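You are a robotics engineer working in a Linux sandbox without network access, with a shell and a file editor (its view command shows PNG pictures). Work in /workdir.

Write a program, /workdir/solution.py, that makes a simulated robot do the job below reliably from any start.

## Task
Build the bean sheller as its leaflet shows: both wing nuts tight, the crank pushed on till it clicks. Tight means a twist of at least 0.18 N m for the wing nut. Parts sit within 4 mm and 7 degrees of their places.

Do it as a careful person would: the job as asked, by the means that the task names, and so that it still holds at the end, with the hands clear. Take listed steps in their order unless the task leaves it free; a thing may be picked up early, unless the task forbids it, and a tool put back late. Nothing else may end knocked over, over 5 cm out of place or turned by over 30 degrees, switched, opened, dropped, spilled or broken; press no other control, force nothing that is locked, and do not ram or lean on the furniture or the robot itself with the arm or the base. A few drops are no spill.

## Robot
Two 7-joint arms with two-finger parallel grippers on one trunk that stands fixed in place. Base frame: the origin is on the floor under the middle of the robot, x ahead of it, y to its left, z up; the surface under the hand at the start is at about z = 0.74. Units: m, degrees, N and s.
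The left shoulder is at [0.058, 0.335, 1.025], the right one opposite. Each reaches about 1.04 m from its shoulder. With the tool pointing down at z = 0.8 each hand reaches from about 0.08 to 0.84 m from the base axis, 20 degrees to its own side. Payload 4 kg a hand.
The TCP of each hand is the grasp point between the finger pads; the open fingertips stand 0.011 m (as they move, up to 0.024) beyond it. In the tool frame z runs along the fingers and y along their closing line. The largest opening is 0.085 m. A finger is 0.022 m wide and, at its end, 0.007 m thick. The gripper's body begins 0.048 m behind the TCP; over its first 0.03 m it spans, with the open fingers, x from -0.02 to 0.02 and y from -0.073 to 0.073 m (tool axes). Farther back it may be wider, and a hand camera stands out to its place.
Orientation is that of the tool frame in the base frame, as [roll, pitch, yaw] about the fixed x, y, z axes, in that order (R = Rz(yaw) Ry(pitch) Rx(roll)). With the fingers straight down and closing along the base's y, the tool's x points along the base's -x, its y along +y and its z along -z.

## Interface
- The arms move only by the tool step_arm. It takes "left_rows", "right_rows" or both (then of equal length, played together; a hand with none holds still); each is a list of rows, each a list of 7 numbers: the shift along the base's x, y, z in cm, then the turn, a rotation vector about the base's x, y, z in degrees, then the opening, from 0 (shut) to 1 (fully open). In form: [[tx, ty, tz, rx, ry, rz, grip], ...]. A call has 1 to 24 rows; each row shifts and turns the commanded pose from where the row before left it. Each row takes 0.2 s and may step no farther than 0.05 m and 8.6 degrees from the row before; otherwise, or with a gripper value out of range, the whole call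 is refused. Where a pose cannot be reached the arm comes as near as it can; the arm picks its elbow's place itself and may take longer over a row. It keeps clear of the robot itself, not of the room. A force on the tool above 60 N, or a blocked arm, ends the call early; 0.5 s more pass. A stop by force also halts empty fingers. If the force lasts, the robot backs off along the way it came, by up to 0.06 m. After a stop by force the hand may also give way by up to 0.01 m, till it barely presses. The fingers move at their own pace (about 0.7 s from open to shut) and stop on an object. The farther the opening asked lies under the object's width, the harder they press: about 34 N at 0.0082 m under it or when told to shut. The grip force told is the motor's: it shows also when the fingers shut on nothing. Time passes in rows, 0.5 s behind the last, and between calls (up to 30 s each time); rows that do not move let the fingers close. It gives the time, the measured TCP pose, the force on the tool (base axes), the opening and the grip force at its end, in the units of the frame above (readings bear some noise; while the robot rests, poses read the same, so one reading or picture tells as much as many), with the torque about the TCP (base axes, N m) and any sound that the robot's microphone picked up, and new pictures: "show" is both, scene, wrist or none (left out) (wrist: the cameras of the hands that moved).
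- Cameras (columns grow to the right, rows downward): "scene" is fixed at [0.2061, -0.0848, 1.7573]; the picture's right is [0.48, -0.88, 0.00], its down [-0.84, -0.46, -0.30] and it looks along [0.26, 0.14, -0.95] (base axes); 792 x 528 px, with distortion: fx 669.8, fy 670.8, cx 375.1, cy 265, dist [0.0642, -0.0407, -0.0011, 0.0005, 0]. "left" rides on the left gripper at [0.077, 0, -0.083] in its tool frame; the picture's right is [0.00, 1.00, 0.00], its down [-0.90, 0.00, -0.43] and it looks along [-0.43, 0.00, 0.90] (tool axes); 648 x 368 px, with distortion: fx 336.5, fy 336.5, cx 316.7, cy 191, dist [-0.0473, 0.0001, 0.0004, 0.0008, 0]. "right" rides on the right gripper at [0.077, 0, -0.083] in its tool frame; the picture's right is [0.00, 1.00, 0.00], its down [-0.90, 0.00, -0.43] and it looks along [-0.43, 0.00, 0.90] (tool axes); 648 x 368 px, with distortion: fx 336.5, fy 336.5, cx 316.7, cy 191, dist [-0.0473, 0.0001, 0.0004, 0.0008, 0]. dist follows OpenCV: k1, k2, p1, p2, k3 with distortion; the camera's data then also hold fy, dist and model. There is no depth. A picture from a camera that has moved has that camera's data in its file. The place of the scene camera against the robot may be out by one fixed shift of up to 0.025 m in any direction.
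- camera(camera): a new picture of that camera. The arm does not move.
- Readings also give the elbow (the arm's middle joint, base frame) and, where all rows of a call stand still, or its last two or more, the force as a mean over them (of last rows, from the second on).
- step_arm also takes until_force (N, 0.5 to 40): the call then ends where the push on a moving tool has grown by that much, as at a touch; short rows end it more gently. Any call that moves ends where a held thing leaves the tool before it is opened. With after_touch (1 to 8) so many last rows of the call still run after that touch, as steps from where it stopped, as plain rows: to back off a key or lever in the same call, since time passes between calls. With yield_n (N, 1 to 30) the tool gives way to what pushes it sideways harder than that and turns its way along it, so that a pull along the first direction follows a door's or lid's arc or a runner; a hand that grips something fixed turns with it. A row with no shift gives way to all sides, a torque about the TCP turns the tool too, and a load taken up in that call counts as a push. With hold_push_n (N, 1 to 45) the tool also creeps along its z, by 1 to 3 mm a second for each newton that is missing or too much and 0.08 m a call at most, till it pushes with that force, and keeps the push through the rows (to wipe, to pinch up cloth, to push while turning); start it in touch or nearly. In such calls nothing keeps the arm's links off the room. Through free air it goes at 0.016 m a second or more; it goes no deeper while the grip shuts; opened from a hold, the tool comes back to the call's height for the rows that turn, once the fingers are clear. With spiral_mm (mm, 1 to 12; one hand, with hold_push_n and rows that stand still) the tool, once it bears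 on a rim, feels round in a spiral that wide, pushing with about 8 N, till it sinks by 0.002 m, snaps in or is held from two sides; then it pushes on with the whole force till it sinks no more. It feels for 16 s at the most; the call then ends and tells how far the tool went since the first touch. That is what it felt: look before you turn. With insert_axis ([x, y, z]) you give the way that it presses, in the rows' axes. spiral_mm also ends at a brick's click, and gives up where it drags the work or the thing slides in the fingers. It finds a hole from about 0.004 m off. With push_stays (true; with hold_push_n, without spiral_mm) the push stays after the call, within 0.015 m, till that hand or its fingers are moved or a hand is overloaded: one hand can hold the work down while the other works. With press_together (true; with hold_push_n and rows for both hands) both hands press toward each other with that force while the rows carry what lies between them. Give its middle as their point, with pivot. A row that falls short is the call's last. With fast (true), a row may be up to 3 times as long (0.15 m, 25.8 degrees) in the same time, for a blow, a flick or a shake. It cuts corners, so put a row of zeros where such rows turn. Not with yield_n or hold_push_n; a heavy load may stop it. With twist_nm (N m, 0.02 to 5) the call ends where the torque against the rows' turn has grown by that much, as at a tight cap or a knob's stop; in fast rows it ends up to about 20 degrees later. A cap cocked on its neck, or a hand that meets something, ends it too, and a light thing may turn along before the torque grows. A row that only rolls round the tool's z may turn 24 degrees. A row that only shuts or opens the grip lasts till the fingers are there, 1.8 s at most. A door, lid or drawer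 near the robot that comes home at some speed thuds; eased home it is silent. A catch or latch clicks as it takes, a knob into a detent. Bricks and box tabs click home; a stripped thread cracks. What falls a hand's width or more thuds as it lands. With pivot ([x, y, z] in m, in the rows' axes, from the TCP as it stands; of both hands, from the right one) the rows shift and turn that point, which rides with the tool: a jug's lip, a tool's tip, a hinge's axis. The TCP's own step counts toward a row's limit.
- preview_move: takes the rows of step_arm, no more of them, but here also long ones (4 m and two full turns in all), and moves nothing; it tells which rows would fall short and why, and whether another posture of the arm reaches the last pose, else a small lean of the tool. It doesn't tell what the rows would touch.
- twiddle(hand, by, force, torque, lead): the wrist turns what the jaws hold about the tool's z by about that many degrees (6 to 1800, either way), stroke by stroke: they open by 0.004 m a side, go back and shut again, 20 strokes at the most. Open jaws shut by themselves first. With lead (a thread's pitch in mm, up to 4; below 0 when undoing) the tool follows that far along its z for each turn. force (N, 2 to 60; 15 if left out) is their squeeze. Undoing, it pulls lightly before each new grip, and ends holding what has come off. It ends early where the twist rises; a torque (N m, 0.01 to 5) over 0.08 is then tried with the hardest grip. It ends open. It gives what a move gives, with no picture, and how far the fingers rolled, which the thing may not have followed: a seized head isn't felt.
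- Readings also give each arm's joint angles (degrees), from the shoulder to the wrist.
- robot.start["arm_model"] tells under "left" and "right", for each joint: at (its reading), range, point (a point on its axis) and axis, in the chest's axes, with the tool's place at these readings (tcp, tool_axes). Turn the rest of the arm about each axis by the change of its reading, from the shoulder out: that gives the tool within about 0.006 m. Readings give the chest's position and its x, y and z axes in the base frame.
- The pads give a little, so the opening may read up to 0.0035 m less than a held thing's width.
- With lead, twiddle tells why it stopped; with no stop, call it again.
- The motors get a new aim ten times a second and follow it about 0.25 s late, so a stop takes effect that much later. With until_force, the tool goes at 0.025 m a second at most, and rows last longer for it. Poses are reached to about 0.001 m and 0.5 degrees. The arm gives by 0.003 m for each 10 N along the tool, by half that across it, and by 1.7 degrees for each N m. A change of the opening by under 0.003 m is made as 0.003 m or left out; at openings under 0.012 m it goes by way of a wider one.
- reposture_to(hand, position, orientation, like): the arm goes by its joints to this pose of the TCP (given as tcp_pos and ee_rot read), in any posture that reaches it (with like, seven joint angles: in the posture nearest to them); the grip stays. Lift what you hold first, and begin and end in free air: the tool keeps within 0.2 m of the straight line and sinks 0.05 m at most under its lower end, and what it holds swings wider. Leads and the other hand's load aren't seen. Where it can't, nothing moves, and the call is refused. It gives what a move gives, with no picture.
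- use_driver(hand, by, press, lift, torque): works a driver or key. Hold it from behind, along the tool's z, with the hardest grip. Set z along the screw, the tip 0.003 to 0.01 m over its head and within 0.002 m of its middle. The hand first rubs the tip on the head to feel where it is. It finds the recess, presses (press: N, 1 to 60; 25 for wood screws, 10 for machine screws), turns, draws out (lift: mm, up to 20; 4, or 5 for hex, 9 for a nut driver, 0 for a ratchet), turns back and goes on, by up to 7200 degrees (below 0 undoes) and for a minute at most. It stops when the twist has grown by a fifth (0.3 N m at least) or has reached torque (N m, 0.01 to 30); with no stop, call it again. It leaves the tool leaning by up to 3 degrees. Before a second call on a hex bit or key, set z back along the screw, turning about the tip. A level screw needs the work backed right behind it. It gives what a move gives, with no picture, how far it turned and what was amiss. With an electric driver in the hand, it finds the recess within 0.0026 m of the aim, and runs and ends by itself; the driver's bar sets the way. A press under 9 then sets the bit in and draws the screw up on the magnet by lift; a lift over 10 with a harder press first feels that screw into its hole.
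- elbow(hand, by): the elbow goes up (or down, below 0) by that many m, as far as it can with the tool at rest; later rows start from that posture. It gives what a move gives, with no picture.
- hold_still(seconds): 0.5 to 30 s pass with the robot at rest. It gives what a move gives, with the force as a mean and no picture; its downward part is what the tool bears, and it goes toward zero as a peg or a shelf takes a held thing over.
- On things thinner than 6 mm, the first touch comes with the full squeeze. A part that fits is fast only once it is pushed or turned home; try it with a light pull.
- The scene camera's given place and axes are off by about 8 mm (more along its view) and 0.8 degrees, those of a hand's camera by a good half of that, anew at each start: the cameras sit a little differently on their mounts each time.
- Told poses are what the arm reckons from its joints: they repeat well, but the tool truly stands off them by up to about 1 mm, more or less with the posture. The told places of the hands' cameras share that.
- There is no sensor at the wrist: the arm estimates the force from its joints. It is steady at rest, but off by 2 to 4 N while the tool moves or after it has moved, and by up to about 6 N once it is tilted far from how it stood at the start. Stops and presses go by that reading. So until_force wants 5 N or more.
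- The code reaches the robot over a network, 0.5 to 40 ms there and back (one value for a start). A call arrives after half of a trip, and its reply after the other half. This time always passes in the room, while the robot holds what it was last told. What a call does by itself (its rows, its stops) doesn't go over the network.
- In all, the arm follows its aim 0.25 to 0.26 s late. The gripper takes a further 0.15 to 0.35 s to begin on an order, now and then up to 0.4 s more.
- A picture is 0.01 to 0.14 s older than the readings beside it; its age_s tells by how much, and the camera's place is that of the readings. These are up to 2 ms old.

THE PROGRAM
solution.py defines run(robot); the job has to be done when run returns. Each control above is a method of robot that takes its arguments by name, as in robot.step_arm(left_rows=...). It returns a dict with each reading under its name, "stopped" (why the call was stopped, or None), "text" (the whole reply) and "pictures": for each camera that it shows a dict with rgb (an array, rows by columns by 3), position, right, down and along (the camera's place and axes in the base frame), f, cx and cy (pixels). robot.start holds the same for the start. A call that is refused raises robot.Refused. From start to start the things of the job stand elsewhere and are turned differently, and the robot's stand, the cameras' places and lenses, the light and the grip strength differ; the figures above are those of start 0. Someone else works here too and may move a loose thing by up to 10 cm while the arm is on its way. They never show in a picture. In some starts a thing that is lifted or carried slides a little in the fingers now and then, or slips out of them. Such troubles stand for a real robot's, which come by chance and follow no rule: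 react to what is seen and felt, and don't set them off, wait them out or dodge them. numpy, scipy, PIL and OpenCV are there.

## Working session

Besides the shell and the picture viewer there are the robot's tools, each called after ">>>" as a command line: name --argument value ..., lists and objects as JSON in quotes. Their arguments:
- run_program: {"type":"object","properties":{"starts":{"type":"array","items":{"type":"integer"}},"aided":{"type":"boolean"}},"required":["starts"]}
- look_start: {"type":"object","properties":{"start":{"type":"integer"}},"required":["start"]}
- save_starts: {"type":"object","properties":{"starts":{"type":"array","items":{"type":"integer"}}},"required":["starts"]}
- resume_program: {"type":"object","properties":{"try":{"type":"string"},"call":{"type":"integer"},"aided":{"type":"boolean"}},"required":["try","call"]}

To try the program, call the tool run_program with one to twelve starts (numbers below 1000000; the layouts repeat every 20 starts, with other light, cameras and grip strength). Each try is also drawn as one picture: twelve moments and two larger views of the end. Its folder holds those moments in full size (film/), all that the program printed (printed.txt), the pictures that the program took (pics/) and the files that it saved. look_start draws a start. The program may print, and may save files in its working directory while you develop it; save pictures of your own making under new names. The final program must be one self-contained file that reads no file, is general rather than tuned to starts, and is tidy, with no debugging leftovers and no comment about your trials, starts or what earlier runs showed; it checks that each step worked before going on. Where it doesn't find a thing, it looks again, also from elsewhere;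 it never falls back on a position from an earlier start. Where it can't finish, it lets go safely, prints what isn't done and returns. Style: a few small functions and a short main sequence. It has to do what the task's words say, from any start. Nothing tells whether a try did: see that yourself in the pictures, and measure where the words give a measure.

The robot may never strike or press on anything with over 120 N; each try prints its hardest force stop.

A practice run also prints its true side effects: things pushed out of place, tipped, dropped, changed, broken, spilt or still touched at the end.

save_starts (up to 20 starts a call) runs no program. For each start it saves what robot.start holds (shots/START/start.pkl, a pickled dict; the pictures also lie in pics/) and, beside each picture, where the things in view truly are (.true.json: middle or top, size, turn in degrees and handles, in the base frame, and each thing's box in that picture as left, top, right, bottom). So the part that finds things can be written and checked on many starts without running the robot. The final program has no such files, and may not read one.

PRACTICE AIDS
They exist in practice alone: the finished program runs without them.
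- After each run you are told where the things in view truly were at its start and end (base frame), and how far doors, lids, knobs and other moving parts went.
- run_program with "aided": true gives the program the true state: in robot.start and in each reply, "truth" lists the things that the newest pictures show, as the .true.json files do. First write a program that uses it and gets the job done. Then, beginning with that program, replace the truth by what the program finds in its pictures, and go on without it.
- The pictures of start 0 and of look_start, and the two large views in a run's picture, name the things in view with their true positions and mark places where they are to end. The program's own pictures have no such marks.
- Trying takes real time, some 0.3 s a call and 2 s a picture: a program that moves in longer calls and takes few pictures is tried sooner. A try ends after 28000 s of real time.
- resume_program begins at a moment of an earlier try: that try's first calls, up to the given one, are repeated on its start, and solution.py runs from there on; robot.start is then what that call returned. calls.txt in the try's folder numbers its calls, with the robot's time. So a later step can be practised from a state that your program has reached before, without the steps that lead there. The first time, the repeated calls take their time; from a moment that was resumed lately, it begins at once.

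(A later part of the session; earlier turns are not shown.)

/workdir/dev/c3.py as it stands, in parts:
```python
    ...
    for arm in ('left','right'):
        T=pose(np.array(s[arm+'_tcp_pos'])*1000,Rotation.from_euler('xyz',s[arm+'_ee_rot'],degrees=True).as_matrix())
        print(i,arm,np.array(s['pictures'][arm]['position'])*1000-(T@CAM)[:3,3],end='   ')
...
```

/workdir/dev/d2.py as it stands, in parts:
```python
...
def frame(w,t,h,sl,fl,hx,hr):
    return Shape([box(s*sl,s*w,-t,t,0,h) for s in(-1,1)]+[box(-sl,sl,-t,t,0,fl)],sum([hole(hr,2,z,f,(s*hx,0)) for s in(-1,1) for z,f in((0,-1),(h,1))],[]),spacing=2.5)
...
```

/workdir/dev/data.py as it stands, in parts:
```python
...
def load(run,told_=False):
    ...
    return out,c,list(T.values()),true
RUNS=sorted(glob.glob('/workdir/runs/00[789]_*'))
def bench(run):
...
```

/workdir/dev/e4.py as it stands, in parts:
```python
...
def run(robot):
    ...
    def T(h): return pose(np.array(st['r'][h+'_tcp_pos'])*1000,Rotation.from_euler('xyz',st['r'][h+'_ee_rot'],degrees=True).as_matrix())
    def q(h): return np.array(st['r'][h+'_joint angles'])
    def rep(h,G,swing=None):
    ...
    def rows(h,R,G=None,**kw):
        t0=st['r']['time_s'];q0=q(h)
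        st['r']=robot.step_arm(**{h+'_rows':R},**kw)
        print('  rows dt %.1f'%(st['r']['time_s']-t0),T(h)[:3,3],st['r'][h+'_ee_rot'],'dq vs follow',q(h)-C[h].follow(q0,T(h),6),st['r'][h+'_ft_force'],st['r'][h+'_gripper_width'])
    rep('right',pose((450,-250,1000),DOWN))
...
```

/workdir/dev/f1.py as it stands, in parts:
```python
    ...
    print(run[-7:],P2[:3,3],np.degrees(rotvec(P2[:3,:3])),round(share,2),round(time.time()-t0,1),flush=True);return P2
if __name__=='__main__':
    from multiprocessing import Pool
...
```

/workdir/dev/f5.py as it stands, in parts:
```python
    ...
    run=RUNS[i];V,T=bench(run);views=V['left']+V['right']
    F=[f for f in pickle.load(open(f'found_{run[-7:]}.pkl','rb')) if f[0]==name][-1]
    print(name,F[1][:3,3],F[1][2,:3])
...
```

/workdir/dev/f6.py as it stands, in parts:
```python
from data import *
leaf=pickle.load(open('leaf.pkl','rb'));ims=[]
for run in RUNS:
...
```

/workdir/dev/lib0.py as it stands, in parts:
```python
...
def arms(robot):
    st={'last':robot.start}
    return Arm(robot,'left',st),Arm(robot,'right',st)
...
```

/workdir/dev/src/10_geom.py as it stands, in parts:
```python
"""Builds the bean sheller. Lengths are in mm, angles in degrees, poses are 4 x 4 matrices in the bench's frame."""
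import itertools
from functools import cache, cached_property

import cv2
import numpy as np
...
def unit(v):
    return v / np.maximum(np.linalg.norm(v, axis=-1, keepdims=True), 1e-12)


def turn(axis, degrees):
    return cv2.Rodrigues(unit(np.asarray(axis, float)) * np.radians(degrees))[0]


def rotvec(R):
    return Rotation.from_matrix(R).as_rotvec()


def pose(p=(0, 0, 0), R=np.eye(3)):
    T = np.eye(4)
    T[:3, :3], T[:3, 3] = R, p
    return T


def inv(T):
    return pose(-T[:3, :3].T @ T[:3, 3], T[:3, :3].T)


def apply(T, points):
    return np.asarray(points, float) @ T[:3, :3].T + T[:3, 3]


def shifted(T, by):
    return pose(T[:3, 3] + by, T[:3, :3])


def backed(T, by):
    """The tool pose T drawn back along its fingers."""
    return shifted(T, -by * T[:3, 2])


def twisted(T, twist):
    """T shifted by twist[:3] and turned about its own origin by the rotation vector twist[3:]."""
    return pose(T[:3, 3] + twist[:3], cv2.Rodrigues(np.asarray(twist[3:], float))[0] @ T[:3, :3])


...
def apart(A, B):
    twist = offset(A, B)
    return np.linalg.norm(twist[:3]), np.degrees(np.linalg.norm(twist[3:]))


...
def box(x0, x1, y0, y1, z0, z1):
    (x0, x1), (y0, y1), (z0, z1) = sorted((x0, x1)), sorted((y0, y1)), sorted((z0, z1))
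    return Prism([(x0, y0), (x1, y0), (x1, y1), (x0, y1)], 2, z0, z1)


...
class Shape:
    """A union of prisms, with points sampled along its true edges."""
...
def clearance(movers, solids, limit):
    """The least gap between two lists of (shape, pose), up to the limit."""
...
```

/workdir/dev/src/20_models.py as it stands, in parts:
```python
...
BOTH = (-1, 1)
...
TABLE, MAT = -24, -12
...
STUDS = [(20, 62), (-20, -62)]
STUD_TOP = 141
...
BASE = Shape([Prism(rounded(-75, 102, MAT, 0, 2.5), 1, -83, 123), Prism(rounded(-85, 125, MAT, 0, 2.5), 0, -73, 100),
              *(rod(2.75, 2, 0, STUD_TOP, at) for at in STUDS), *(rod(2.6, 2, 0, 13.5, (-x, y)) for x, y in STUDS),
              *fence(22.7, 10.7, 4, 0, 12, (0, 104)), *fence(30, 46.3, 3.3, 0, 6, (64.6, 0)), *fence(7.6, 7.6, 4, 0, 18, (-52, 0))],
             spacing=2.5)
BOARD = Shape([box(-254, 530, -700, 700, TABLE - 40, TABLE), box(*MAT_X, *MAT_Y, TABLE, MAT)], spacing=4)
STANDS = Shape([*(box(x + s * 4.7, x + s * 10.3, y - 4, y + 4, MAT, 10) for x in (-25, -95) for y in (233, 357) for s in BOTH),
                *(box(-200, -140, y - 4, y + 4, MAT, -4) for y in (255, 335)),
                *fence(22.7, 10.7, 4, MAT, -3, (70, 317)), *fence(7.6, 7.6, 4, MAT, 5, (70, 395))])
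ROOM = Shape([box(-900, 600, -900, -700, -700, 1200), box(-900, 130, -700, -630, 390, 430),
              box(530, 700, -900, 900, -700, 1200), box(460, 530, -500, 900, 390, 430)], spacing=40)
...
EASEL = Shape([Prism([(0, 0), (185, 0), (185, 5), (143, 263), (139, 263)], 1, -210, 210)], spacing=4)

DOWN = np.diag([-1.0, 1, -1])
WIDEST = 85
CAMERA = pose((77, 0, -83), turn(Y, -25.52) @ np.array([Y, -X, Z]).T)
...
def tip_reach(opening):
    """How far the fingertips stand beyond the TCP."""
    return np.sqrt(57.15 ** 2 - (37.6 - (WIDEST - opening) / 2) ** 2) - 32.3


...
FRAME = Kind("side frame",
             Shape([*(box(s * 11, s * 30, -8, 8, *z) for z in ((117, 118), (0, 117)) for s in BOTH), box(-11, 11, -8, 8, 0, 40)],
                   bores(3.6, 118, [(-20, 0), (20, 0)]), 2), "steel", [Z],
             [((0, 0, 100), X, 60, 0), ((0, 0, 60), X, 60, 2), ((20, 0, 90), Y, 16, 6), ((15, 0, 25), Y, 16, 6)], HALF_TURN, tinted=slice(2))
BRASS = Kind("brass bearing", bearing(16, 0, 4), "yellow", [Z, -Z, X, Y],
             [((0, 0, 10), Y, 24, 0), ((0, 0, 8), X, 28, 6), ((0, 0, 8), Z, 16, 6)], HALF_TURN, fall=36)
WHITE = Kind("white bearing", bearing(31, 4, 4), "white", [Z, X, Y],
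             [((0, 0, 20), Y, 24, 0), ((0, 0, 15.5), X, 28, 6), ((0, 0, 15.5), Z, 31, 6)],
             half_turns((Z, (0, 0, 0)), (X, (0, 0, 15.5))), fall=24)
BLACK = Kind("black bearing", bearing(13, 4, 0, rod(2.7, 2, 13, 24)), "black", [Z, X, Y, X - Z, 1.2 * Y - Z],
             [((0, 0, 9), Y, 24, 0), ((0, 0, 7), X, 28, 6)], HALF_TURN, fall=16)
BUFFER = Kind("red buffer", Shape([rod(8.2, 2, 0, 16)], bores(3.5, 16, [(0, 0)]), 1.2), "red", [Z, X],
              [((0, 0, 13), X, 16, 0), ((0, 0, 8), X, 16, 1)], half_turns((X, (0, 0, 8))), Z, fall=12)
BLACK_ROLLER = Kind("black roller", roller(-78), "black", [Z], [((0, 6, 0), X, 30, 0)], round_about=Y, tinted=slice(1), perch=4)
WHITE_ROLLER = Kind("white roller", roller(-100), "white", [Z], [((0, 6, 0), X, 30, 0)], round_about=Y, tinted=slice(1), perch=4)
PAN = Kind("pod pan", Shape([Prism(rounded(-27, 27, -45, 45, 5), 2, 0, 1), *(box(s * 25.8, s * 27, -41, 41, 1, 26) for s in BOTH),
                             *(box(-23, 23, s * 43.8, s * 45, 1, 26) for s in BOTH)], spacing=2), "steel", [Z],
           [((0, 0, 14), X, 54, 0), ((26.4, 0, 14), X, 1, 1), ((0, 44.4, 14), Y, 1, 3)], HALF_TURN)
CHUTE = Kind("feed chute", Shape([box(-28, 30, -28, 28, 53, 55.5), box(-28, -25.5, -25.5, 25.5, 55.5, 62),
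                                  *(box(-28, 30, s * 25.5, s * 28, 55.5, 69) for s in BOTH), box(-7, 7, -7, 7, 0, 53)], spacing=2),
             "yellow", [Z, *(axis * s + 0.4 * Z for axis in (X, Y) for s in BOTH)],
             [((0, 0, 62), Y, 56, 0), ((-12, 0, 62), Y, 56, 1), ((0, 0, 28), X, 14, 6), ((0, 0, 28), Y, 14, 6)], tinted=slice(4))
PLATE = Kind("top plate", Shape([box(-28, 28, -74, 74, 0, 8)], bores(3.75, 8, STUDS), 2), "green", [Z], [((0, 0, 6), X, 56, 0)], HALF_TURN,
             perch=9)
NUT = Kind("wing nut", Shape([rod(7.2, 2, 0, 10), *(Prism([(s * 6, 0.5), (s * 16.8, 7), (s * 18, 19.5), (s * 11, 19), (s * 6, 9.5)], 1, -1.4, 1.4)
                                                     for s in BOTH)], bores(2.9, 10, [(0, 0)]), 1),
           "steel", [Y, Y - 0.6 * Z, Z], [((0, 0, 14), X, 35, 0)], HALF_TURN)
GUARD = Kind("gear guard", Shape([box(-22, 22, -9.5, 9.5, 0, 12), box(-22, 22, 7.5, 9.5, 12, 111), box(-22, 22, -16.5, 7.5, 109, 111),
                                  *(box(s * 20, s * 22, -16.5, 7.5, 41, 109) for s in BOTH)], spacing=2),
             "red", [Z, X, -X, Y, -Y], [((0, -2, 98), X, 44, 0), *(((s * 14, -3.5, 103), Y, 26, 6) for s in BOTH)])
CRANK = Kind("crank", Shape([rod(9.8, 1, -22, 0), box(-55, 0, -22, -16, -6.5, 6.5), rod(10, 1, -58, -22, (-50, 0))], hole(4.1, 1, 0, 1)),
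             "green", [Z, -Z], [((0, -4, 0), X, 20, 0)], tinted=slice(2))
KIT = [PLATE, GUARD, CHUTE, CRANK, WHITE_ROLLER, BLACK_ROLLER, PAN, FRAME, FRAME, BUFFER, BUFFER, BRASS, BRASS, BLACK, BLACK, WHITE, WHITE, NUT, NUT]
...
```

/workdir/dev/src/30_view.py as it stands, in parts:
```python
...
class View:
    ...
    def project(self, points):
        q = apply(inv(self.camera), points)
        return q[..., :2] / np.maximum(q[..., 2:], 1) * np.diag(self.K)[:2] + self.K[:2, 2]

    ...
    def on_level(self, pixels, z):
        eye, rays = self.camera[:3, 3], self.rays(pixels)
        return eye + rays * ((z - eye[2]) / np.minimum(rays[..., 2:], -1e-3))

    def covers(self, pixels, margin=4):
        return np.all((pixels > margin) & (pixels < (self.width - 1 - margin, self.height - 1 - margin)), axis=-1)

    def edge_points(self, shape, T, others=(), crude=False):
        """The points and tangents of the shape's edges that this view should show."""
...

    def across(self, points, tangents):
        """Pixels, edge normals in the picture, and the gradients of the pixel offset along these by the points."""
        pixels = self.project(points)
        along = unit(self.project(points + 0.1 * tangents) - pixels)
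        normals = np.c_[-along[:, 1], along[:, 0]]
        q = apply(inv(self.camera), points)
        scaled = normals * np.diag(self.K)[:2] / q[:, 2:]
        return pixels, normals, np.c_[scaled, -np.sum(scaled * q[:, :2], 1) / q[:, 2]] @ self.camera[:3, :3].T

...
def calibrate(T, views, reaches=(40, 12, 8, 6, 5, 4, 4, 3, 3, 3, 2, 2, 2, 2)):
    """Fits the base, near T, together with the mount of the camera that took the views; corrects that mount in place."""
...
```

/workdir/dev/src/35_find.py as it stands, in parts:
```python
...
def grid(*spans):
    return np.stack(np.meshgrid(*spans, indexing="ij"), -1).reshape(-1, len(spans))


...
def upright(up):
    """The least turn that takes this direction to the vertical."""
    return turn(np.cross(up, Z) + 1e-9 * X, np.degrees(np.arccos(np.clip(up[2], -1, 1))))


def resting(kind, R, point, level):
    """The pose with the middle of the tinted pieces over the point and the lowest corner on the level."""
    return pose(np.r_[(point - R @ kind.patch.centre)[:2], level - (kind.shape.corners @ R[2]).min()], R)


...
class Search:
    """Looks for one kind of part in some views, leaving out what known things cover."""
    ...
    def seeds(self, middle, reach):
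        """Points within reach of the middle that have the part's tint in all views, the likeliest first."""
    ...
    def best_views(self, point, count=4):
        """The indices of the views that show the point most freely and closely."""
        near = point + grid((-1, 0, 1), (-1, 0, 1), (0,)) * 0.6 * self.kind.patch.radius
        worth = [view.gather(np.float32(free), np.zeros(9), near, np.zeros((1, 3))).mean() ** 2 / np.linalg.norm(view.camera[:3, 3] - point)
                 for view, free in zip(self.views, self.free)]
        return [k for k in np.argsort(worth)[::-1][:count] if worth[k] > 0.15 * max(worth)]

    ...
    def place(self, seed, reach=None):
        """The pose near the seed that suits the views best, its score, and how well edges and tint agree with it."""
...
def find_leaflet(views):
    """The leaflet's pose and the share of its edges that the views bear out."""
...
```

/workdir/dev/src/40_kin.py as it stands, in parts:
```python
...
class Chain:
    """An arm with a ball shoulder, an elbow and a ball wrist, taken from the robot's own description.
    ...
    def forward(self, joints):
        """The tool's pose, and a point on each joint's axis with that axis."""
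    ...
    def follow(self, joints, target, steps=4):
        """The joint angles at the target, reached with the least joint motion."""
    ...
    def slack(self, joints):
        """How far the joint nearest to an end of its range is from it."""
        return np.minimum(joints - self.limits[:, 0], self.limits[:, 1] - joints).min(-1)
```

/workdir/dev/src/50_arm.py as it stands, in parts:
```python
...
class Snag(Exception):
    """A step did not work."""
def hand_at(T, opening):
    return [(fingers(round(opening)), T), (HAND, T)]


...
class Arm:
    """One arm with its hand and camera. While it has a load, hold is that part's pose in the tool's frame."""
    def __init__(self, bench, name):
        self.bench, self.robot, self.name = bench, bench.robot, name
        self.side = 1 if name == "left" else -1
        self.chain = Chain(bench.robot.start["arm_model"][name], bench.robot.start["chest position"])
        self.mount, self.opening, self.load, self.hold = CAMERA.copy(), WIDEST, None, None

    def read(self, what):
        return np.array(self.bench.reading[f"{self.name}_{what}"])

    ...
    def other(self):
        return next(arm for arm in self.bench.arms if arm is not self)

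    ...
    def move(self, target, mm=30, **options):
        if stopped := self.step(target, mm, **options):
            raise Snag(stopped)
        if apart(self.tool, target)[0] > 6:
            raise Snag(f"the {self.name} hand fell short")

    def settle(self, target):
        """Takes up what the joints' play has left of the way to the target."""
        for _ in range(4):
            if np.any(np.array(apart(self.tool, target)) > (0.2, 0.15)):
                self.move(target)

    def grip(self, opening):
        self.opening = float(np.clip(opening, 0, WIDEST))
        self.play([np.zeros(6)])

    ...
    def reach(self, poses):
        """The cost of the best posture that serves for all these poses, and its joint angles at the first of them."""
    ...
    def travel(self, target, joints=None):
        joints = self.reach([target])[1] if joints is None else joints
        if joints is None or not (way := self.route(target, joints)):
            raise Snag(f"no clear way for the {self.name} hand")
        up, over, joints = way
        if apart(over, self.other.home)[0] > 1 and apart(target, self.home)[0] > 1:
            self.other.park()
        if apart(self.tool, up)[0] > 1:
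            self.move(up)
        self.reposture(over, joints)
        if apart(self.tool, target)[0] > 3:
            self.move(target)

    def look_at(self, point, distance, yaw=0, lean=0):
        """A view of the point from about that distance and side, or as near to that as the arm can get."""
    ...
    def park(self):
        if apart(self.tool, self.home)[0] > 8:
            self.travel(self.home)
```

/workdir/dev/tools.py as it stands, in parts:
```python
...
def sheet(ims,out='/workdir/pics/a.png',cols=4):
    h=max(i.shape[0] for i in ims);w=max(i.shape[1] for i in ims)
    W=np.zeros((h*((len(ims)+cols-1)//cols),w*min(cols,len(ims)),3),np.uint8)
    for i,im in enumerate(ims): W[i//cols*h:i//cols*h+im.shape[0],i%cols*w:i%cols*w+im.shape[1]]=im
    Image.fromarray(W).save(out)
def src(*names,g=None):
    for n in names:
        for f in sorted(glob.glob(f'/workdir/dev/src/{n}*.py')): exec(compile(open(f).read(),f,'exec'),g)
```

```bash
cd /workdir/dev; python3 - <<'E'
s=open('src/50_arm.py').read()
s=s.replace('''        if apart(over, self.other.home)[0] > 1 and apart(target, self.home)[0] > 1:''','''        if apart(target, self.home)[0] > 1:''')
open('src/50_arm.py','w').write(s)
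E
cat > src/60_bench.py <<'E'


# ---------------------------------------------------------------- keeping track of the bench

BASE_VIEWS = [((10, 10, 40), 290, -20, 20), ((10, 10, 40), 290, -75, -12), ((10, 10, 40), 290, 35, -12)]
SIDE_VIEWS = [((-110, 290, 0), 330, 0, 15), ((110, 300, 0), 330, 0, 5), ((-150, 60, 0), 330, -30, 10),
              ((0, 300, 0), 330, 50, -5), ((110, 280, 0), 300, -40, -5)]
SEEN = 0.11


class Part:
    """A part, its pose, and the seat that it has been put in, if any."""

    def __init__(self, kind, T):
        self.kind, self.T, self.seat = kind, T, None

    @property
    def centre(self):
        return apply(self.T, self.kind.shape.centre)


def levelled(kind, T):
    """T, with a round part rolled about its axis till its X axis is level."""
    if kind.round_about is None or np.linalg.norm(level := np.cross(T[:3, :3] @ kind.round_about, Z)) < 0.3:
        return T
    across = np.cross(unit(level), T[:3, :3] @ kind.round_about)
    return pose(T[:3, 3], np.c_[unit(level), across, T[:3, :3] @ kind.round_about] @ np.array([X, np.cross(X, kind.round_about), kind.round_about]))


class Bench:
    """What is known of the things on the table."""

    def __init__(self, robot):
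        self.robot, self.reading = robot, robot.start
        self.arms = [Arm(self, "left"), Arm(self, "right")]
        self.leaflet, self.parts = pose((135, 20, TABLE)), []

    def loose(self, kind=None):
        held = [arm.load for arm in self.arms]
        return [part for part in self.parts if not part.seat and part not in held and kind in (None, part.kind)]

    def missing(self):
        return list((Counter(KIT) - Counter(part.kind for part in self.parts)).elements())

    def large(self):
        return [(ROOM, pose()), (BOARD, pose()), (EASEL, self.leaflet)]

    def things(self, but=None):
        skip = [but, *(arm.load for arm in self.arms)]
        return [(part.kind.shape, part.T) for part in self.parts if part not in skip]

    def solids(self, but=None):
        return [(BASE, pose()), *self.things(but), *self.large(), (STANDS, pose())]

    def halos(self):
        """The room that loose parts may take up if someone has moved them."""
        tops = [(part.centre[:2], apply(part.T, part.kind.shape.corners)[:, 2].max()) for part in self.loose()]
        return [(HALO, pose((*at, top))) for at, top in tops] + [(UNSEEN, pose())] * bool(self.missing())

    def views(self, arm, spots):
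        """The views of these spots on the arm's side that it can get."""
        views = []
        for (x, y, z), distance, yaw, lean in spots:
            with suppress(Snag):
                views.append(arm.look_at(np.array([x, y * arm.side, z]), distance, yaw * arm.side, lean))
        return views

    def find_base(self):
        """Moves both arms' idea of the bench roughly onto the largest green patch."""
        for spot in ((0, 0, 0), (-60, 120, 0), (-60, -120, 0)):
            view = self.arms[0].look_at(np.array(spot), 400, 0, 10)
            r, g, b = cv2.split(view.rgb.astype(float))
            green = cv2.morphologyEx(np.uint8((g > 1.25 * r) & (g > b)), cv2.MORPH_OPEN, np.ones((3, 3)))
            count, labels, stats, _ = cv2.connectedComponentsWithStats(green)
            if count > 1:
                points = view.on_level(np.argwhere(labels == 1 + stats[1:, 4].argmax())[:, ::-1], 0)
                low, high = np.percentile(points, (1, 99), axis=0)
                if np.all(high[:2] - low[:2] > 130):
                    for arm in self.arms:
                        arm.chain.frame = shifted(arm.chain.frame, (BASE.centre - (low + high) / 2) * (1, 1, 0))
                    return
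        raise Snag("the sheller's base is not in sight")

    def align(self, arm):
        """Ties the arm and its camera exactly to the base; gives the views that it took."""
        for spots in (BASE_VIEWS, [(point, distance - 40, yaw + 15, lean) for point, distance, yaw, lean in BASE_VIEWS]):
            arm.mount[:] = CAMERA
            if len(views := self.views(arm, spots)) > 1:
                T, share = calibrate(pose(), views)
                note("align", arm.name, T[:3, 3], share)  # dev
                if share > 0.3:
                    arm.chain.frame = inv(T) @ arm.chain.frame
                    for view in views:
                        view.tool = inv(T) @ view.tool
                    return views
        raise Snag(f"the {arm.name} camera cannot make out the base")

    def survey(self):
        """Finds the base, the leaflet and the parts."""
        for arm in self.arms:
            arm.grip(WIDEST)
        self.find_base()
        views = [view for arm in self.arms for view in self.align(arm) + self.views(arm, SIDE_VIEWS)]
        leaflet, share = find_leaflet(views)
        note("leaflet", leaflet[:3, 3], share)  # dev
        self.leaflet = leaflet if share > 0.3 else self.leaflet
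        self.search(views)

    def search(self, views, on_base=False):
        """Looks for the missing parts in the views."""
        for kind in self.missing():
            search = Search(kind, views, [(EASEL, self.leaflet), *self.things(), *[(BASE, pose())] * (not on_base)])
            results = []
            for seed in itertools.islice(search.seeds((30, 0), (280, 540)), 8):
                results.append(search.place(seed))
                if np.all(results[-1][2] > (0.17, 0.2)):
                    break
            if results := [result for result in results if result[2][0] > SEEN]:
                self.parts.append(Part(kind, levelled(kind, max(results, key=lambda result: result[0])[1])))
                note("found", kind.name, show(self.parts[-1].T), max(results, key=lambda result: result[0])[2])  # dev

    def check(self, part, T, views, prior, others=None):
        """The part's pose near T as the views show it, and how well its edges agree; None for that if they do not show it."""
        search = Search(part.kind, views, self.solids(part)[:-4] if others is None else others)
        chosen = search.best_views(apply(T, part.kind.patch.centre))
        if not chosen:
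            return T, None
        _, T, (edges, _) = search.settle(T, chosen, prior)
        return T, edges

    def review(self, views):
        """Forgets the loose parts that the views no longer show in their places, and looks for all that are missing."""
        for part in self.loose():
            showing = [view for view in views if view.shows(part.kind.shape, part.T, self.things(part))]
            if showing and self.check(part, part.T, showing, FLAT)[1] < SEEN:
                note("gone", part.kind.name)  # dev
                self.parts.remove(part)
        self.search(views)

    def look_around(self, point):
        """Brings the loose parts up to date near the point, and everywhere if some are still missing then."""
        near = self.arms[int(point[1] < 0)]
        x, y = np.clip(point[0], -170, 150), abs(point[1])
        rounds = [[(near, [((x, y, 0), 300, yaw, lean) for yaw, lean in ((0, 10), (-50, -5), (50, -5))])],
                  [(arm, BASE_VIEWS + SIDE_VIEWS) for arm in (near, near.other)]]
        for looks in rounds:
            for arm in self.arms:
                arm.grip(WIDEST)
            views = [view for arm, spots in looks for view in self.views(arm, spots)]
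            self.review(views)
            self.search(views, on_base=True)
            if not self.missing():
                return
E
cat > src/70_plan.py <<'E'


# ---------------------------------------------------------------- planning how to move a part

BITES = {14: 0, 9: 0.7, 5.5: 2}
HOVER = 70
Site = namedtuple("Site", "cost part tool opening joints")
Move = namedtuple("Move", "cost arm part width start end seat")


class Seat:
    """A part's place in the sheller.

    way: where the part has to pass, measured from its place; it begins to engage at the last of these.
    mate: the earlier seat whose part guides it in.
    """

    def __init__(self, kind, point, way, mate=None, R=np.eye(3)):
        self.kind, self.T, self.mate, self.part = kind, pose(point, R), mate, None
        self.way = np.array(way, float).reshape(-1, 3)
        self.out = unit(self.way[-1])


@cache
def grasps(kind):
    """The cost, the width and the tool's pose in the part's frame, for each way to hold the part."""
    found = []
    for (point, axis, width, cost), sign, angle, bite in itertools.product(kind.grips, BOTH, range(0, 360, 15), BITES):
        y, z = sign * axis, turn(axis, angle) @ np.roll(axis, 1)
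        found.append((cost + BITES[bite], width, backed(pose(point, np.c_[np.cross(y, z), y, z]), tip_reach(width) - bite)))
    return found


def lean_cost(T, weight):
    lean, roll = np.degrees(np.arccos(np.clip(-T[2, 2], -1, 1))), np.degrees(np.arcsin(abs(T[2, 1])))
    return weight * ((lean / 15) ** 1.5 + roll / 10) if lean < 66 else np.inf


def hand_room(T, width, solids, own, way):
    """The cost of the hand's nearness to other things as it comes to T, shuts or opens and leaves; and the opening for that."""
    shut, options = 4, [(np.inf, width)]
    for by in way:
        shut = clearance(hand_at(shifted(T, by), width), solids, shut)
    for spare, cost in ((16, 0), (9, 1.5)) if shut > 0.9 else ():
        gap, opening = shut, min(width + spare, WIDEST)
        for by in (0, 12, 30, HOVER):
            gap = clearance(hand_at(backed(T, by), opening), [own, *solids], gap)
        options.append((cost + 4 - gap if gap > 0.9 else np.inf, opening))
        if gap == shut:
            break
    return min(options)


def best_site(arm, part, grasp, width, options, solids, way, bound):
    """The best of the options (cost, part's pose) for the hand to take up or set down the part, if it costs less than the bound."""
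    best = None
    for cost, P in sorted(options, key=lambda option: option[0]):
        if cost >= bound:
            break
        T = P @ grasp
        more, joints = arm.reach([backed(T, HOVER), T, shifted(T, way[-1])])
        if (cost := cost + more) < bound:
            more, opening = hand_room(T, width, solids, (part.kind.shape, P), way)
            if cost + more < bound:
                best, bound = Site(cost + more, P, T, opening, joints), cost + more - 0.3
    return best


def best_move(bench, parts, goals, seat=None, bound=40):
    """The best way to bring one of the parts to one of the goals (cost, pose), or None."""
    kind, best, candidates = parts[0].kind, None, []
    lift = np.outer((0, 15, 40), Z)
    way = lift if seat is None else np.r_[lift[:2], seat.way[::-1]]
    for part, (cost, width, grasp) in itertools.product(parts, grasps(kind)):
        starts = [(lean_cost(part.T @ A @ grasp, 0.5), part.T @ A) for A in kind.alike]
        if np.isfinite(least := min(c for c, _ in starts)):
            ends = [(c + lean_cost(G @ grasp, 1 if seat else 0.5), G) for c, G in goals]
            candidates.append((cost + least + min(c for c, _ in ends), cost, part, width, grasp, starts, ends))
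    for (least, cost, part, width, grasp, starts, ends), arm in itertools.product(sorted(candidates, key=lambda c: c[0]), bench.arms):
        if least >= bound:
            break
        solids = bench.solids(part)
        start = best_site(arm, part, grasp, width, starts, solids, lift, bound - cost - min(c for c, _ in ends))
        end = start and best_site(arm, part, grasp, width, ends, solids, way, bound - cost - start.cost)
        if end:
            best = Move(cost + start.cost + end.cost, arm, part, width, start, end, seat)
            bound = best.cost - 0.3
    return best


def seat_goals(seat):
    return [(0.08 * height, shifted(seat.T @ A, Z * height)) for height in range(0, seat.kind.fall + 1, 3) for A in seat.kind.alike]


def spot_goals(bench, part, ups):
    """Poses on free spots of the mat, with one of these directions of the part up."""
    spots, others = grid(np.arange(-160, 81, 30), np.arange(-330, 331, 30), [MAT + 4]), [(BASE, pose()), (STANDS, pose()), *bench.things(part)]
    gaps = np.min([shape.distance(apply(inv(T), spots * (1, 1, 0) + Z * z)) for shape, T in others for z in (MAT + 4, 15, 50)], axis=0)
    room = gaps - np.linalg.norm((part.kind.shape.high - part.kind.shape.low)[:2]) / 2
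    costs, goals = np.where(room > 12, np.maximum(0, 55 - room) / 12 + np.abs(spots[:, 1]) / 150, np.inf), []
    while len(goals) < 32 * len(ups) and np.isfinite(cost := costs.min()):
        spot = spots[costs.argmin()]
        goals += [(cost, resting(part.kind, turn(Z, yaw) @ upright(up), spot, MAT)) for up in ups for yaw in range(0, 360, 45)]
        costs[np.linalg.norm(spots - spot, axis=1) < 80] = np.inf
    return goals


def next_move(bench, seat):
    """The move that takes a part to the seat, or else one that sets it down so that it is easier to take."""
    parts = bench.loose(seat.kind)
    if move := best_move(bench, parts, seat_goals(seat), seat, 22):
        return move
    for ups in ([Z], [up for up in seat.kind.rests if abs(up[2]) < 0.1]):
        moves = [move for part in parts if ups and (move := best_move(bench, [part], spot_goals(bench, part, ups)))]
        if moves:
            return min(moves, key=lambda move: move.cost)
    raise Snag(f"there is no way to take the {seat.kind.name}")


def seats():
    """The seats in the leaflet's order."""
    sides = (62, -62)
    frames = [Seat(FRAME, (0, y, 0), Z * STUD_TOP) for y in sides]
    brass, white, black = ([Seat(kind, frame.T[:3, 3] + Z * z, Z * (118 - z), frame) for frame in frames]
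                           for kind, z in ((BRASS, 40), (WHITE, 56), (BLACK, 87)))
    lower, upper = (Seat(kind, Z * z, [Z * (125 - z), Z * 7]) for kind, z in ((BLACK_ROLLER, 56), (WHITE_ROLLER, 87)))
    return [*frames, *brass, lower, *white, upper, *black,
            *(Seat(BUFFER, below.T[:3, 3] + Z * 13, [Z * 20, Z * 11], below) for below in black),
            Seat(PAN, (64.6, 0, 0), Z * 6), Seat(CHUTE, (-52, 0, 0), Z * 18), Seat(PLATE, Z * 118, Z * 23),
            *(Seat(NUT, (*at, 126), Z * 15) for at in STUDS),
            Seat(GUARD, (0, 104, 0), [(0, 40, 19), Z * 19, Z * 12]),
            Seat(CRANK, (0, -86, 87), -Y * 14, upper)]
E
python3 - <<'E'
s=open('/workdir/dev/src/10_geom.py').read()
s=s.replace("import itertools\n","import itertools\nfrom collections import Counter, namedtuple\nfrom contextlib import suppress\n")
open('/workdir/dev/src/10_geom.py','w').write(s)
s=open('/workdir/dev/src/20_models.py').read()
s=s.replace('''
DOWN = np.diag''','''HALO = Shape([box(-120, 120, -120, 120, -150, 0)], spacing=40)
UNSEEN = Shape([box(-250, 260, -480, 480, TABLE, STUD_TOP)], spacing=100)

DOWN = np.diag''')
open('/workdir/dev/src/20_models.py','w').write(s)
s=open('/workdir/dev/src/30_view.py').read()
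s=s.replace('''    def across(self, points, tangents):''','''    def shows(self, shape, T, others):
        """Whether most of the shape would be in plain sight at T."""
        whole = self.covers(self.project(apply(T, shape.corners))).all()
        return whole and len(self.edge_points(shape, T, others)[0]) > 0.7 * len(self.edge_points(shape, T, crude=True)[0])

    def across(self, points, tangents):''')
open('/workdir/dev/src/30_view.py','w').write(s)
E
cat > dry.py <<'E'
from tools import *
import sys
src('10','20','30','35','40','50','60','70',g=globals())
def note(*a): pass
def show(T): return np.r_[T[:3,3],np.degrees(rotvec(T[:3,:3]))].round(1)
class Fake:
    class Refused(Exception): pass
    def __init__(s,n):
        s.start=pickle.load(open(f'/workdir/shots/{n}/start.pkl','rb'));s.r=dict(s.start);s.c={};s.q={};s.t=0
        for a in ('left','right'):
            s.c[a]=Chain(s.start['arm_model'][a],s.start['chest position']);s.c[a].frame=pose();s.q[a]=np.array(s.start[a+'_joint angles']);s.up(a)
    def up(s,a):
        T=s.c[a].forward(s.q[a])[0];s.r=dict(s.r)
        s.r.update({a+'_tcp_pos':T[:3,3]/1000,a+'_ee_rot':Rotation.from_matrix(T[:3,:3]).as_euler('xyz',degrees=True),a+'_joint angles':s.q[a],'stopped':None});return s.r
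    def step_arm(s,**k):
        a='left' if 'left_rows' in k else 'right';rows=np.array(k[a+'_rows']);T=s.c[a].forward(s.q[a])[0]
        for r in rows:
            T=twisted(T,np.r_[r[:3]*10,np.radians(r[3:6])]);s.q[a]=s.c[a].follow(s.q[a],T,1)
            if s.c[a].slack(s.q[a])<0: print('   LIMIT',a,s.q[a])
        s.t+=0.2*len(rows)+.5
        s.r[a+'_gripper_width']=max(rows[-1,6]*0.085,getattr(s,'w',0)/1000);return s.up(a)
    def reposture_to(s,hand,position,like,orientation):
        q=s.c[hand].follow(np.array(like),pose(np.array(position)*1000,Rotation.from_euler('xyz',orientation,degrees=True).as_matrix()))
        s.t+=np.abs(q-s.q[hand]).max()/20+.5;s.q[hand]=q;return s.up(hand)
RUNS=sorted(glob.glob('/workdir/runs/00[789]_*'))
def one(i):
    run=RUNS[i];n=int(run.split('start')[1])%20;out=[];t00=time.time()
    R=Fake(n);b=Bench(R);b.reading=R.r
    cal=pickle.load(open('cal.pkl','rb'))
    for a in b.arms: a.chain.frame=inv(cal[run,a.name][0])
    b.leaflet=pickle.load(open('leaf.pkl','rb'))[run];K={k.name:k for k in KIT}
    b.parts=[Part(K[f[0]],levelled(K[f[0]],f[1])) for f in pickle.load(open(f'found_{run[-7:]}.pkl','rb'))]
    for a in b.arms: a.park()
    tl=lambda T:int(round(np.degrees(np.arccos(np.clip(-T[2,2],-1,1)))))
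    for seat in seats():
        for k in range(4):
            t0=time.time()
            try: m=next_move(b,seat)
            except Snag as e:
                out.append(f'  FAIL {e}');p=b.loose(seat.kind)[0];p.T,p.seat=seat.T,seat;break
            a=m.arm;err=''
            try:
                a.grip(m.start.opening);a.travel(backed(m.start.tool,HOVER),m.start.joints);a.move(m.start.tool)
                R.w=m.width;a.grip(0);a.load,a.hold=m.part,inv(m.start.tool)@m.start.part;a.move(shifted(a.tool,Z*25))
                G=seat.T@inv(seat.T)@m.end.tool
                top=shifted(m.end.tool,(seat.way[0]+seat.out*20-Z*(m.end.part[2,3]-seat.T[2,3])) if m.seat else Z*30)
                a.travel(top,a.reach([top,m.end.tool])[1]);a.move(m.end.tool)
            except Snag as e: err='SNAG '+str(e)
            a.load=None;R.w=0;m.part.T,m.part.seat=m.end.part,m.seat
            if m.seat: m.part.T=shifted(m.end.part,Z*(seat.T[2,3]-m.end.part[2,3]))
            a.grip(m.end.opening)
            if not err: a.move(backed(a.tool,HOVER))
            H=inv(m.start.part)@m.start.tool
            out.append(f"  {seat.kind.name:14s}{a.name[0]} cost {m.cost:4.1f} ({m.start.cost:.1f} {m.end.cost:.1f}) w {m.width} open {m.start.opening} {m.end.opening} lean {tl(m.start.tool)} {tl(m.end.tool)} tip {backed(H,-tip_reach(m.width))[:3,3].round()} "+(f"fall {m.end.part[2,3]-seat.T[2,3]:.0f}" if m.seat else f"spot {m.end.part[:2,3].round()}")+f" {time.time()-t0:.1f}s {err}")
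            if m.seat: break
    return '\n'.join([f'{run[-7:]} sim {R.t:.0f} cpu {time.time()-t00:.0f}']+out)
if __name__=='__main__':
    from multiprocessing import Pool
    cv2.setNumThreads(1)
    with Pool(2) as p:
        for t in p.imap(one,[int(a) for a in sys.argv[1:]]): print(t,flush=True)
E
export OMP_NUM_THREADS=1; timeout 550 python3 dry.py 1
```

```text
start20 sim 462 cpu 90
  side frame    l cost  2.3 (0.5 1.1) w 60 open 76 76 lean 0 0 tip [ 0. -0. 91.] fall 0 0.7s 
  side frame    l cost  1.6 (0.1 0.7) w 60 open 76 76 lean 0 0 tip [-0. -0. 91.] fall 0 0.4s 
  brass bearing l cost  6.1 (1.4 2.7) w 24 open 40 40 lean 0 0 tip [0. 0. 5.] fall 30 1.6s 
  FAIL there is no way to take the brass bearing
  black roller  l cost  0.6 (0.4 0.2) w 30 open 46 46 lean 1 0 tip [ -0.   6. -14.] fall 0 0.5s 
  white bearing l cost  1.9 (0.5 1.4) w 24 open 40 40 lean 0 0 tip [-0.  0.  6.] fall 15 2.2s 
  white bearing r cost  2.6 (1.0 1.6) w 24 open 40 40 lean 0 0 tip [-0.  0.  6.] fall 12 1.5s 
  white roller  l cost  1.0 (0.6 0.4) w 30 open 46 46 lean 0 0 tip [  0.   6. -14.] fall 0 0.6s 
  black bearing r cost  5.7 (1.8 2.0) w 24 open 40 40 lean 0 0 tip [0. 0. 3.] fall 9 1.8s 
  black bearing r cost  5.0 (1.4 1.6) w 24 open 40 40 lean 0 0 tip [ 0. -0.  3.] fall 9 0.7s 
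  red buffer    r cost  4.3 (0.2 2.2) w 16 open 32 32 lean 1 0 tip [ 0. -0.  8.] fall 12 10.6s 
  FAIL there is no way to take the red buffer
  pod pan       r cost  5.4 (0.6 1.8) w 1 open 17 17 lean 0 0 tip [26. -0.  9.] fall 0 3.0s 
  feed chute    l cost  1.0 (0.5 0.5) w 56 open 72 72 lean 1 0 tip [ 0.  0. 48.] fall 0 0.5s 
  top plate     l cost  4.4 (3.5 0.2) w 56 open 72 72 lean 0 0 tip [-0. -0. -3.] fall 0 0.8s 
  wing nut      r cost  8.7 (4.0 2.7) w 35 open 51 51 lean 0 0 tip [ 0. -5. 14.] spot [-160.   10.] 3.9s 
  wing nut      r cost  6.5 (2.3 2.3) w 35 open 51 51 lean 0 0 tip [ 0. -6. 14.] spot [-160.   10.] 3.6s 
  wing nut      r cost  6.5 (2.3 2.3) w 35 open 51 51 lean 0 0 tip [ 0. -6. 14.] spot [-160.   10.] 3.6s 
  wing nut      r cost  6.5 (2.3 2.3) w 35 open 51 51 lean 0 0 tip [ 0. -6. 14.] spot [-160.   10.] 3.5s 
  wing nut      r cost  6.5 (2.3 2.3) w 35 open 51 51 lean 0 0 tip [ 0. -6. 14.] spot [-160.   10.] 3.5s 
  wing nut      r cost  6.5 (2.3 2.3) w 35 open 51 51 lean 0 0 tip [ 0. -6. 14.] spot [-160.   10.] 3.6s 
  wing nut      r cost  6.5 (2.3 2.3) w 35 open 51 51 lean 0 0 tip [ 0. -6. 14.] spot [-160.   10.] 3.6s 
  wing nut      r cost  6.5 (2.3 2.3) w 35 open 51 51 lean 0 0 tip [ 0. -6. 14.] spot [-160.   10.] 3.6s 
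  gear guard    l cost  0.8 (0.5 0.3) w 44 open 60 60 lean 0 0 tip [-0. -2. 84.] fall 0 0.5s 
  crank         l cost  9.7 (3.1 4.6) w 20 open 36 36 lean 0 0 tip [-0. -4. -6.] spot [ -17. -199.] 3.9s 
  crank         l cost  8.0 (2.9 4.3) w 20 open 36 36 lean 0 0 tip [ 0. -4. -9.] spot [ -17. -199.] 3.2s 
  crank         l cost  8.0 (2.9 4.3) w 20 open 36 36 lean 0 0 tip [ 0. -4. -9.] spot [ -17. -199.] 3.2s 
  crank         l cost  8.0 (2.9 4.3) w 20 open 36 36 lean 0 0 tip [ 0. -4. -9.] spot [ -17. -199.] 3.1s 
```

```bash
cd /workdir/dev; export OMP_NUM_THREADS=1; cat > t1.py <<'E'
from data import *
ims=[]
for run in (RUNS[1],):
    V,T=bench(run);views=V['left']+V['right'];K={k.name:k for k in KIT}
    print([t for t in T if t['name'] in('wing nut','crank')])
    for f in pickle.load(open(f'found_{run[-7:]}.pkl','rb')):
        if f[0] in('brass bearing','red buffer'): print(f[0],f[1][:3,3],np.degrees(rotvec(f[1][:3,:3])))
for n in (60,63,65,68,70,72,75,77,80,82,84,87,89,92,94,96):
    ims.append(cv2.resize(np.array(Image.open(f'/workdir/runs/004_start0/pics/0{n}_right.png').convert('RGB')),(324,184),interpolation=cv2.INTER_AREA))
sheet(ims)
E
python3 t1.py
```

```text
[]
red buffer [ 167.56 -281.98  -24.73] [-0.2  -0.49 16.65]
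red buffer [ 135.51 -269.91  -24.58] [-0.09 -0.31 15.54]
brass bearing [  53.   -201.87  -13.03] [ 0.12 -0.07 69.37]
brass bearing [ 134.18 -335.96  -17.72] [ 47.33  -9.49 150.65]
```

View /workdir/pics/a.png

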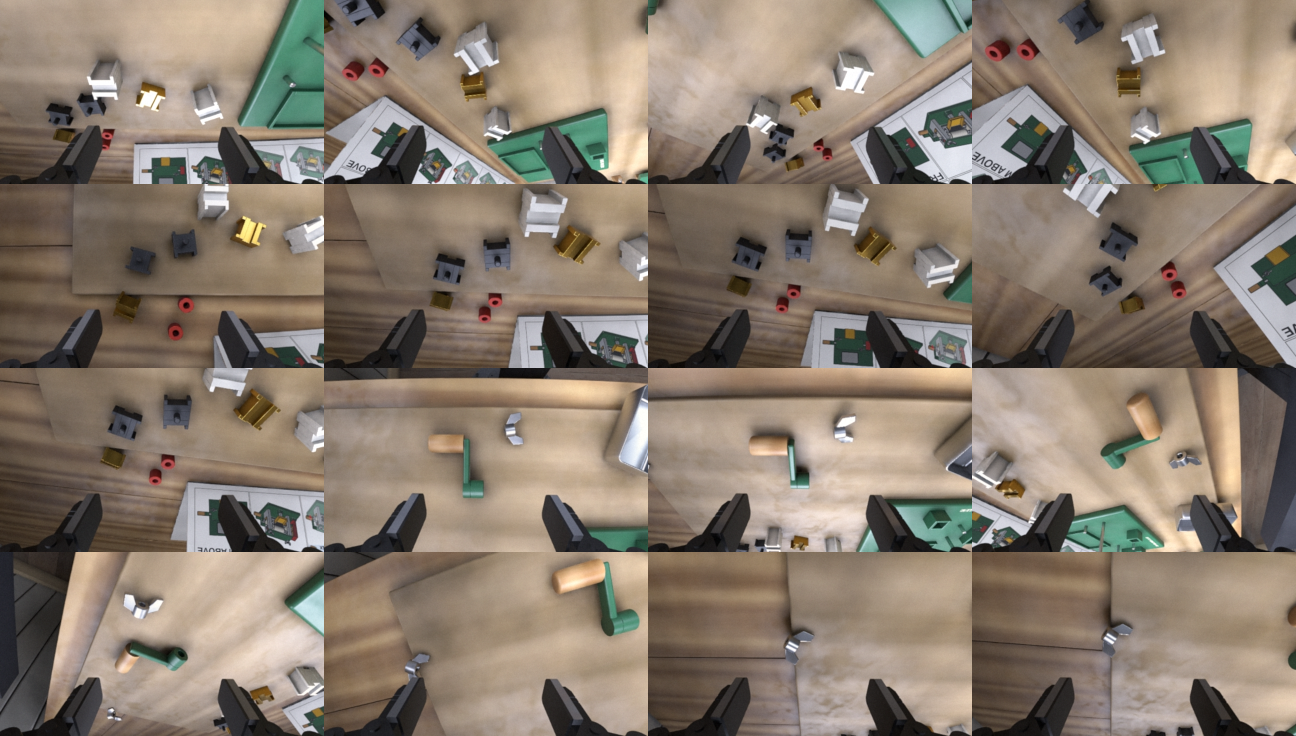

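```bash
cd /workdir/dev; export OMP_NUM_THREADS=1; cat > t1.py <<'E'
from tools import *
ims=[]
for n,x,y in ((82,380,122),(84,393,125),(87,425,182),(89,286,108),(94,300,183),(96,288,170),(92,188,228)):
    im=np.array(Image.open(f'/workdir/runs/004_start0/pics/0{n}_right.png').convert('RGB'))
    ims.append(cv2.resize(im[y-45:y+45,x-45:x+45],(330,330),interpolation=cv2.INTER_CUBIC))
sheet(ims)
for f in glob.glob('/workdir/shots/*/pics/*scene.true.json')[:3]:
    d=json.load(open(f));d=d if isinstance(d,list) else d.get('things',d)
    print([{k:t[k] for k in ('size','tilt','foot_top_z','centre')} for t in d if t['name'] in('wing nut',)])
E
python3 t1.py
```

```text
[]
[]
[]
```

View /workdir/pics/a.png

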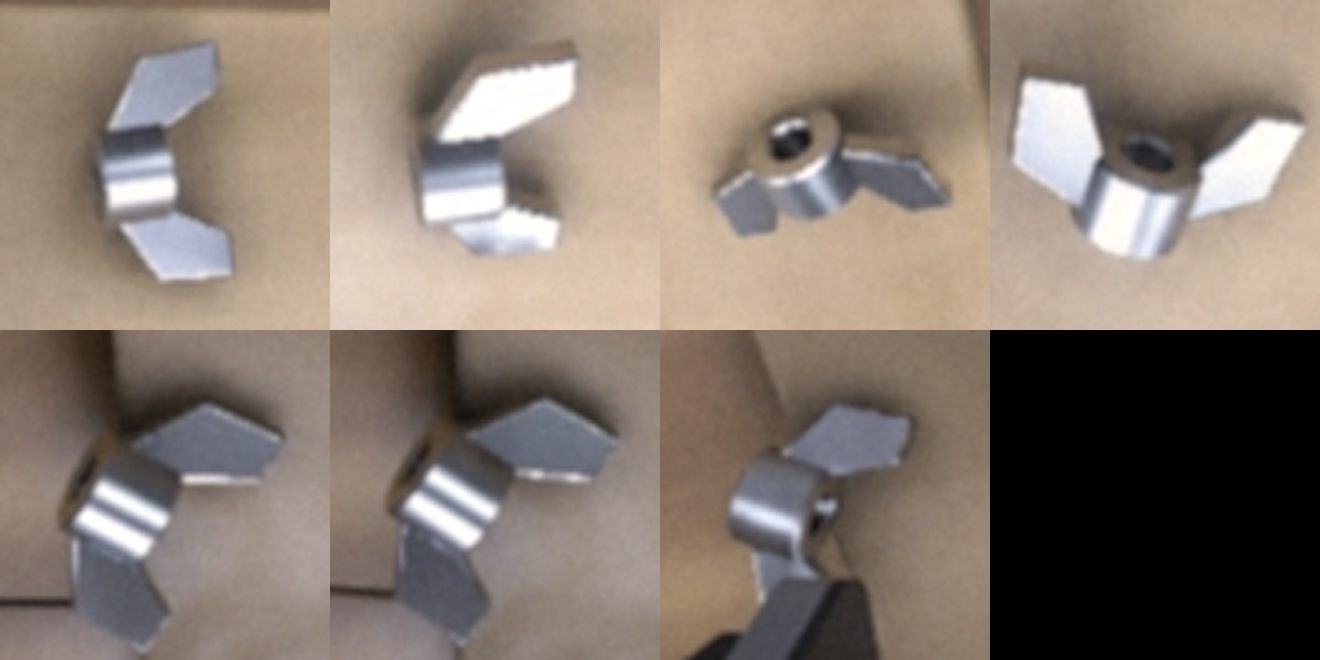

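```bash
cd /workdir/dev; export OMP_NUM_THREADS=1; cat > t1.py <<'E'
from dry import *
i=1;run=RUNS[i];n=0
R=Fake(n);b=Bench(R);b.reading=R.r
cal=pickle.load(open('cal.pkl','rb'))
for a in b.arms: a.chain.frame=inv(cal[run,a.name][0])
b.leaflet=pickle.load(open('leaf.pkl','rb'))[run];K={k.name:k for k in KIT}
b.parts=[Part(K[f[0]],levelled(K[f[0]],f[1])) for f in pickle.load(open(f'found_{run[-7:]}.pkl','rb'))]
for p in (b.loose(BRASS)[1],b.loose(BUFFER)[1]):
  print(p.T)
  out=[]
  for c,w,H in grasps(p.kind):
    for A in p.kind.alike:
      T=p.T@A@H
      if lean_cost(T,1)<99:
        out.append((clearance(hand_at(T,w),b.solids(p),4),clearance(hand_at(T,w+9),b.solids(p),4),clearance(hand_at(T,w+9),[(p.kind.shape,p.T)],4),c,w,lean_cost(T,.5),b.arms[1].reach([backed(T,70),T])[0]))
  print(np.array(sorted(out,key=lambda o:-min(o[:3]))[:6]))
for run in RUNS:
    print([int(np.degrees(np.arcsin(f[1][2,0]))) for f in pickle.load(open(f'found_{run[-7:]}.pkl','rb')) if f[0]=='wing nut'],end='')
E
python3 t1.py
```

```text
[[  -0.76   -0.39    0.53  134.18]
 [   0.32   -0.92   -0.22 -335.96]
 [   0.57    0.      0.82  -17.72]
 [   0.      0.      0.      1.  ]]
[[ 3.57  2.86  4.    2.   24.    4.5    inf]
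 [ 3.57  2.86  4.    2.   24.    4.5    inf]
 [ 2.96  2.53  4.    2.   24.    3.03   inf]
 [ 2.96  2.53  4.    2.   24.    3.03   inf]
 [ 2.96  2.53  4.    2.   24.    3.03   inf]
 [ 2.96  2.53  4.    2.   24.    3.03   inf]]
[[   0.96   -0.27   -0.01  135.51]
 [   0.27    0.96    0.   -269.91]
 [   0.01   -0.      1.    -24.58]
 [   0.      0.      0.      1.  ]]
[[-0.47 -0.45  4.    2.   16.    1.39   inf]
 [-0.47 -0.45  4.    2.   16.    1.39   inf]
 [-0.47 -0.45  4.    2.   16.    1.39   inf]
 [-0.47 -0.45  4.    2.   16.    1.39   inf]
 [-0.5  -0.36  4.    2.   16.    1.4    inf]
 [-0.5  -0.36  4.    2.   16.    1.4    inf]]
[0, 0][17, 0][0, 21][0, 0][0, 0][0, 0][0, 0][0, 0][0, 0][0, 0][0, 0][0, 24][0, 0][0, 0][0, 28][0, 0][0, 0][0, 0][0, 0][0, 0]
```

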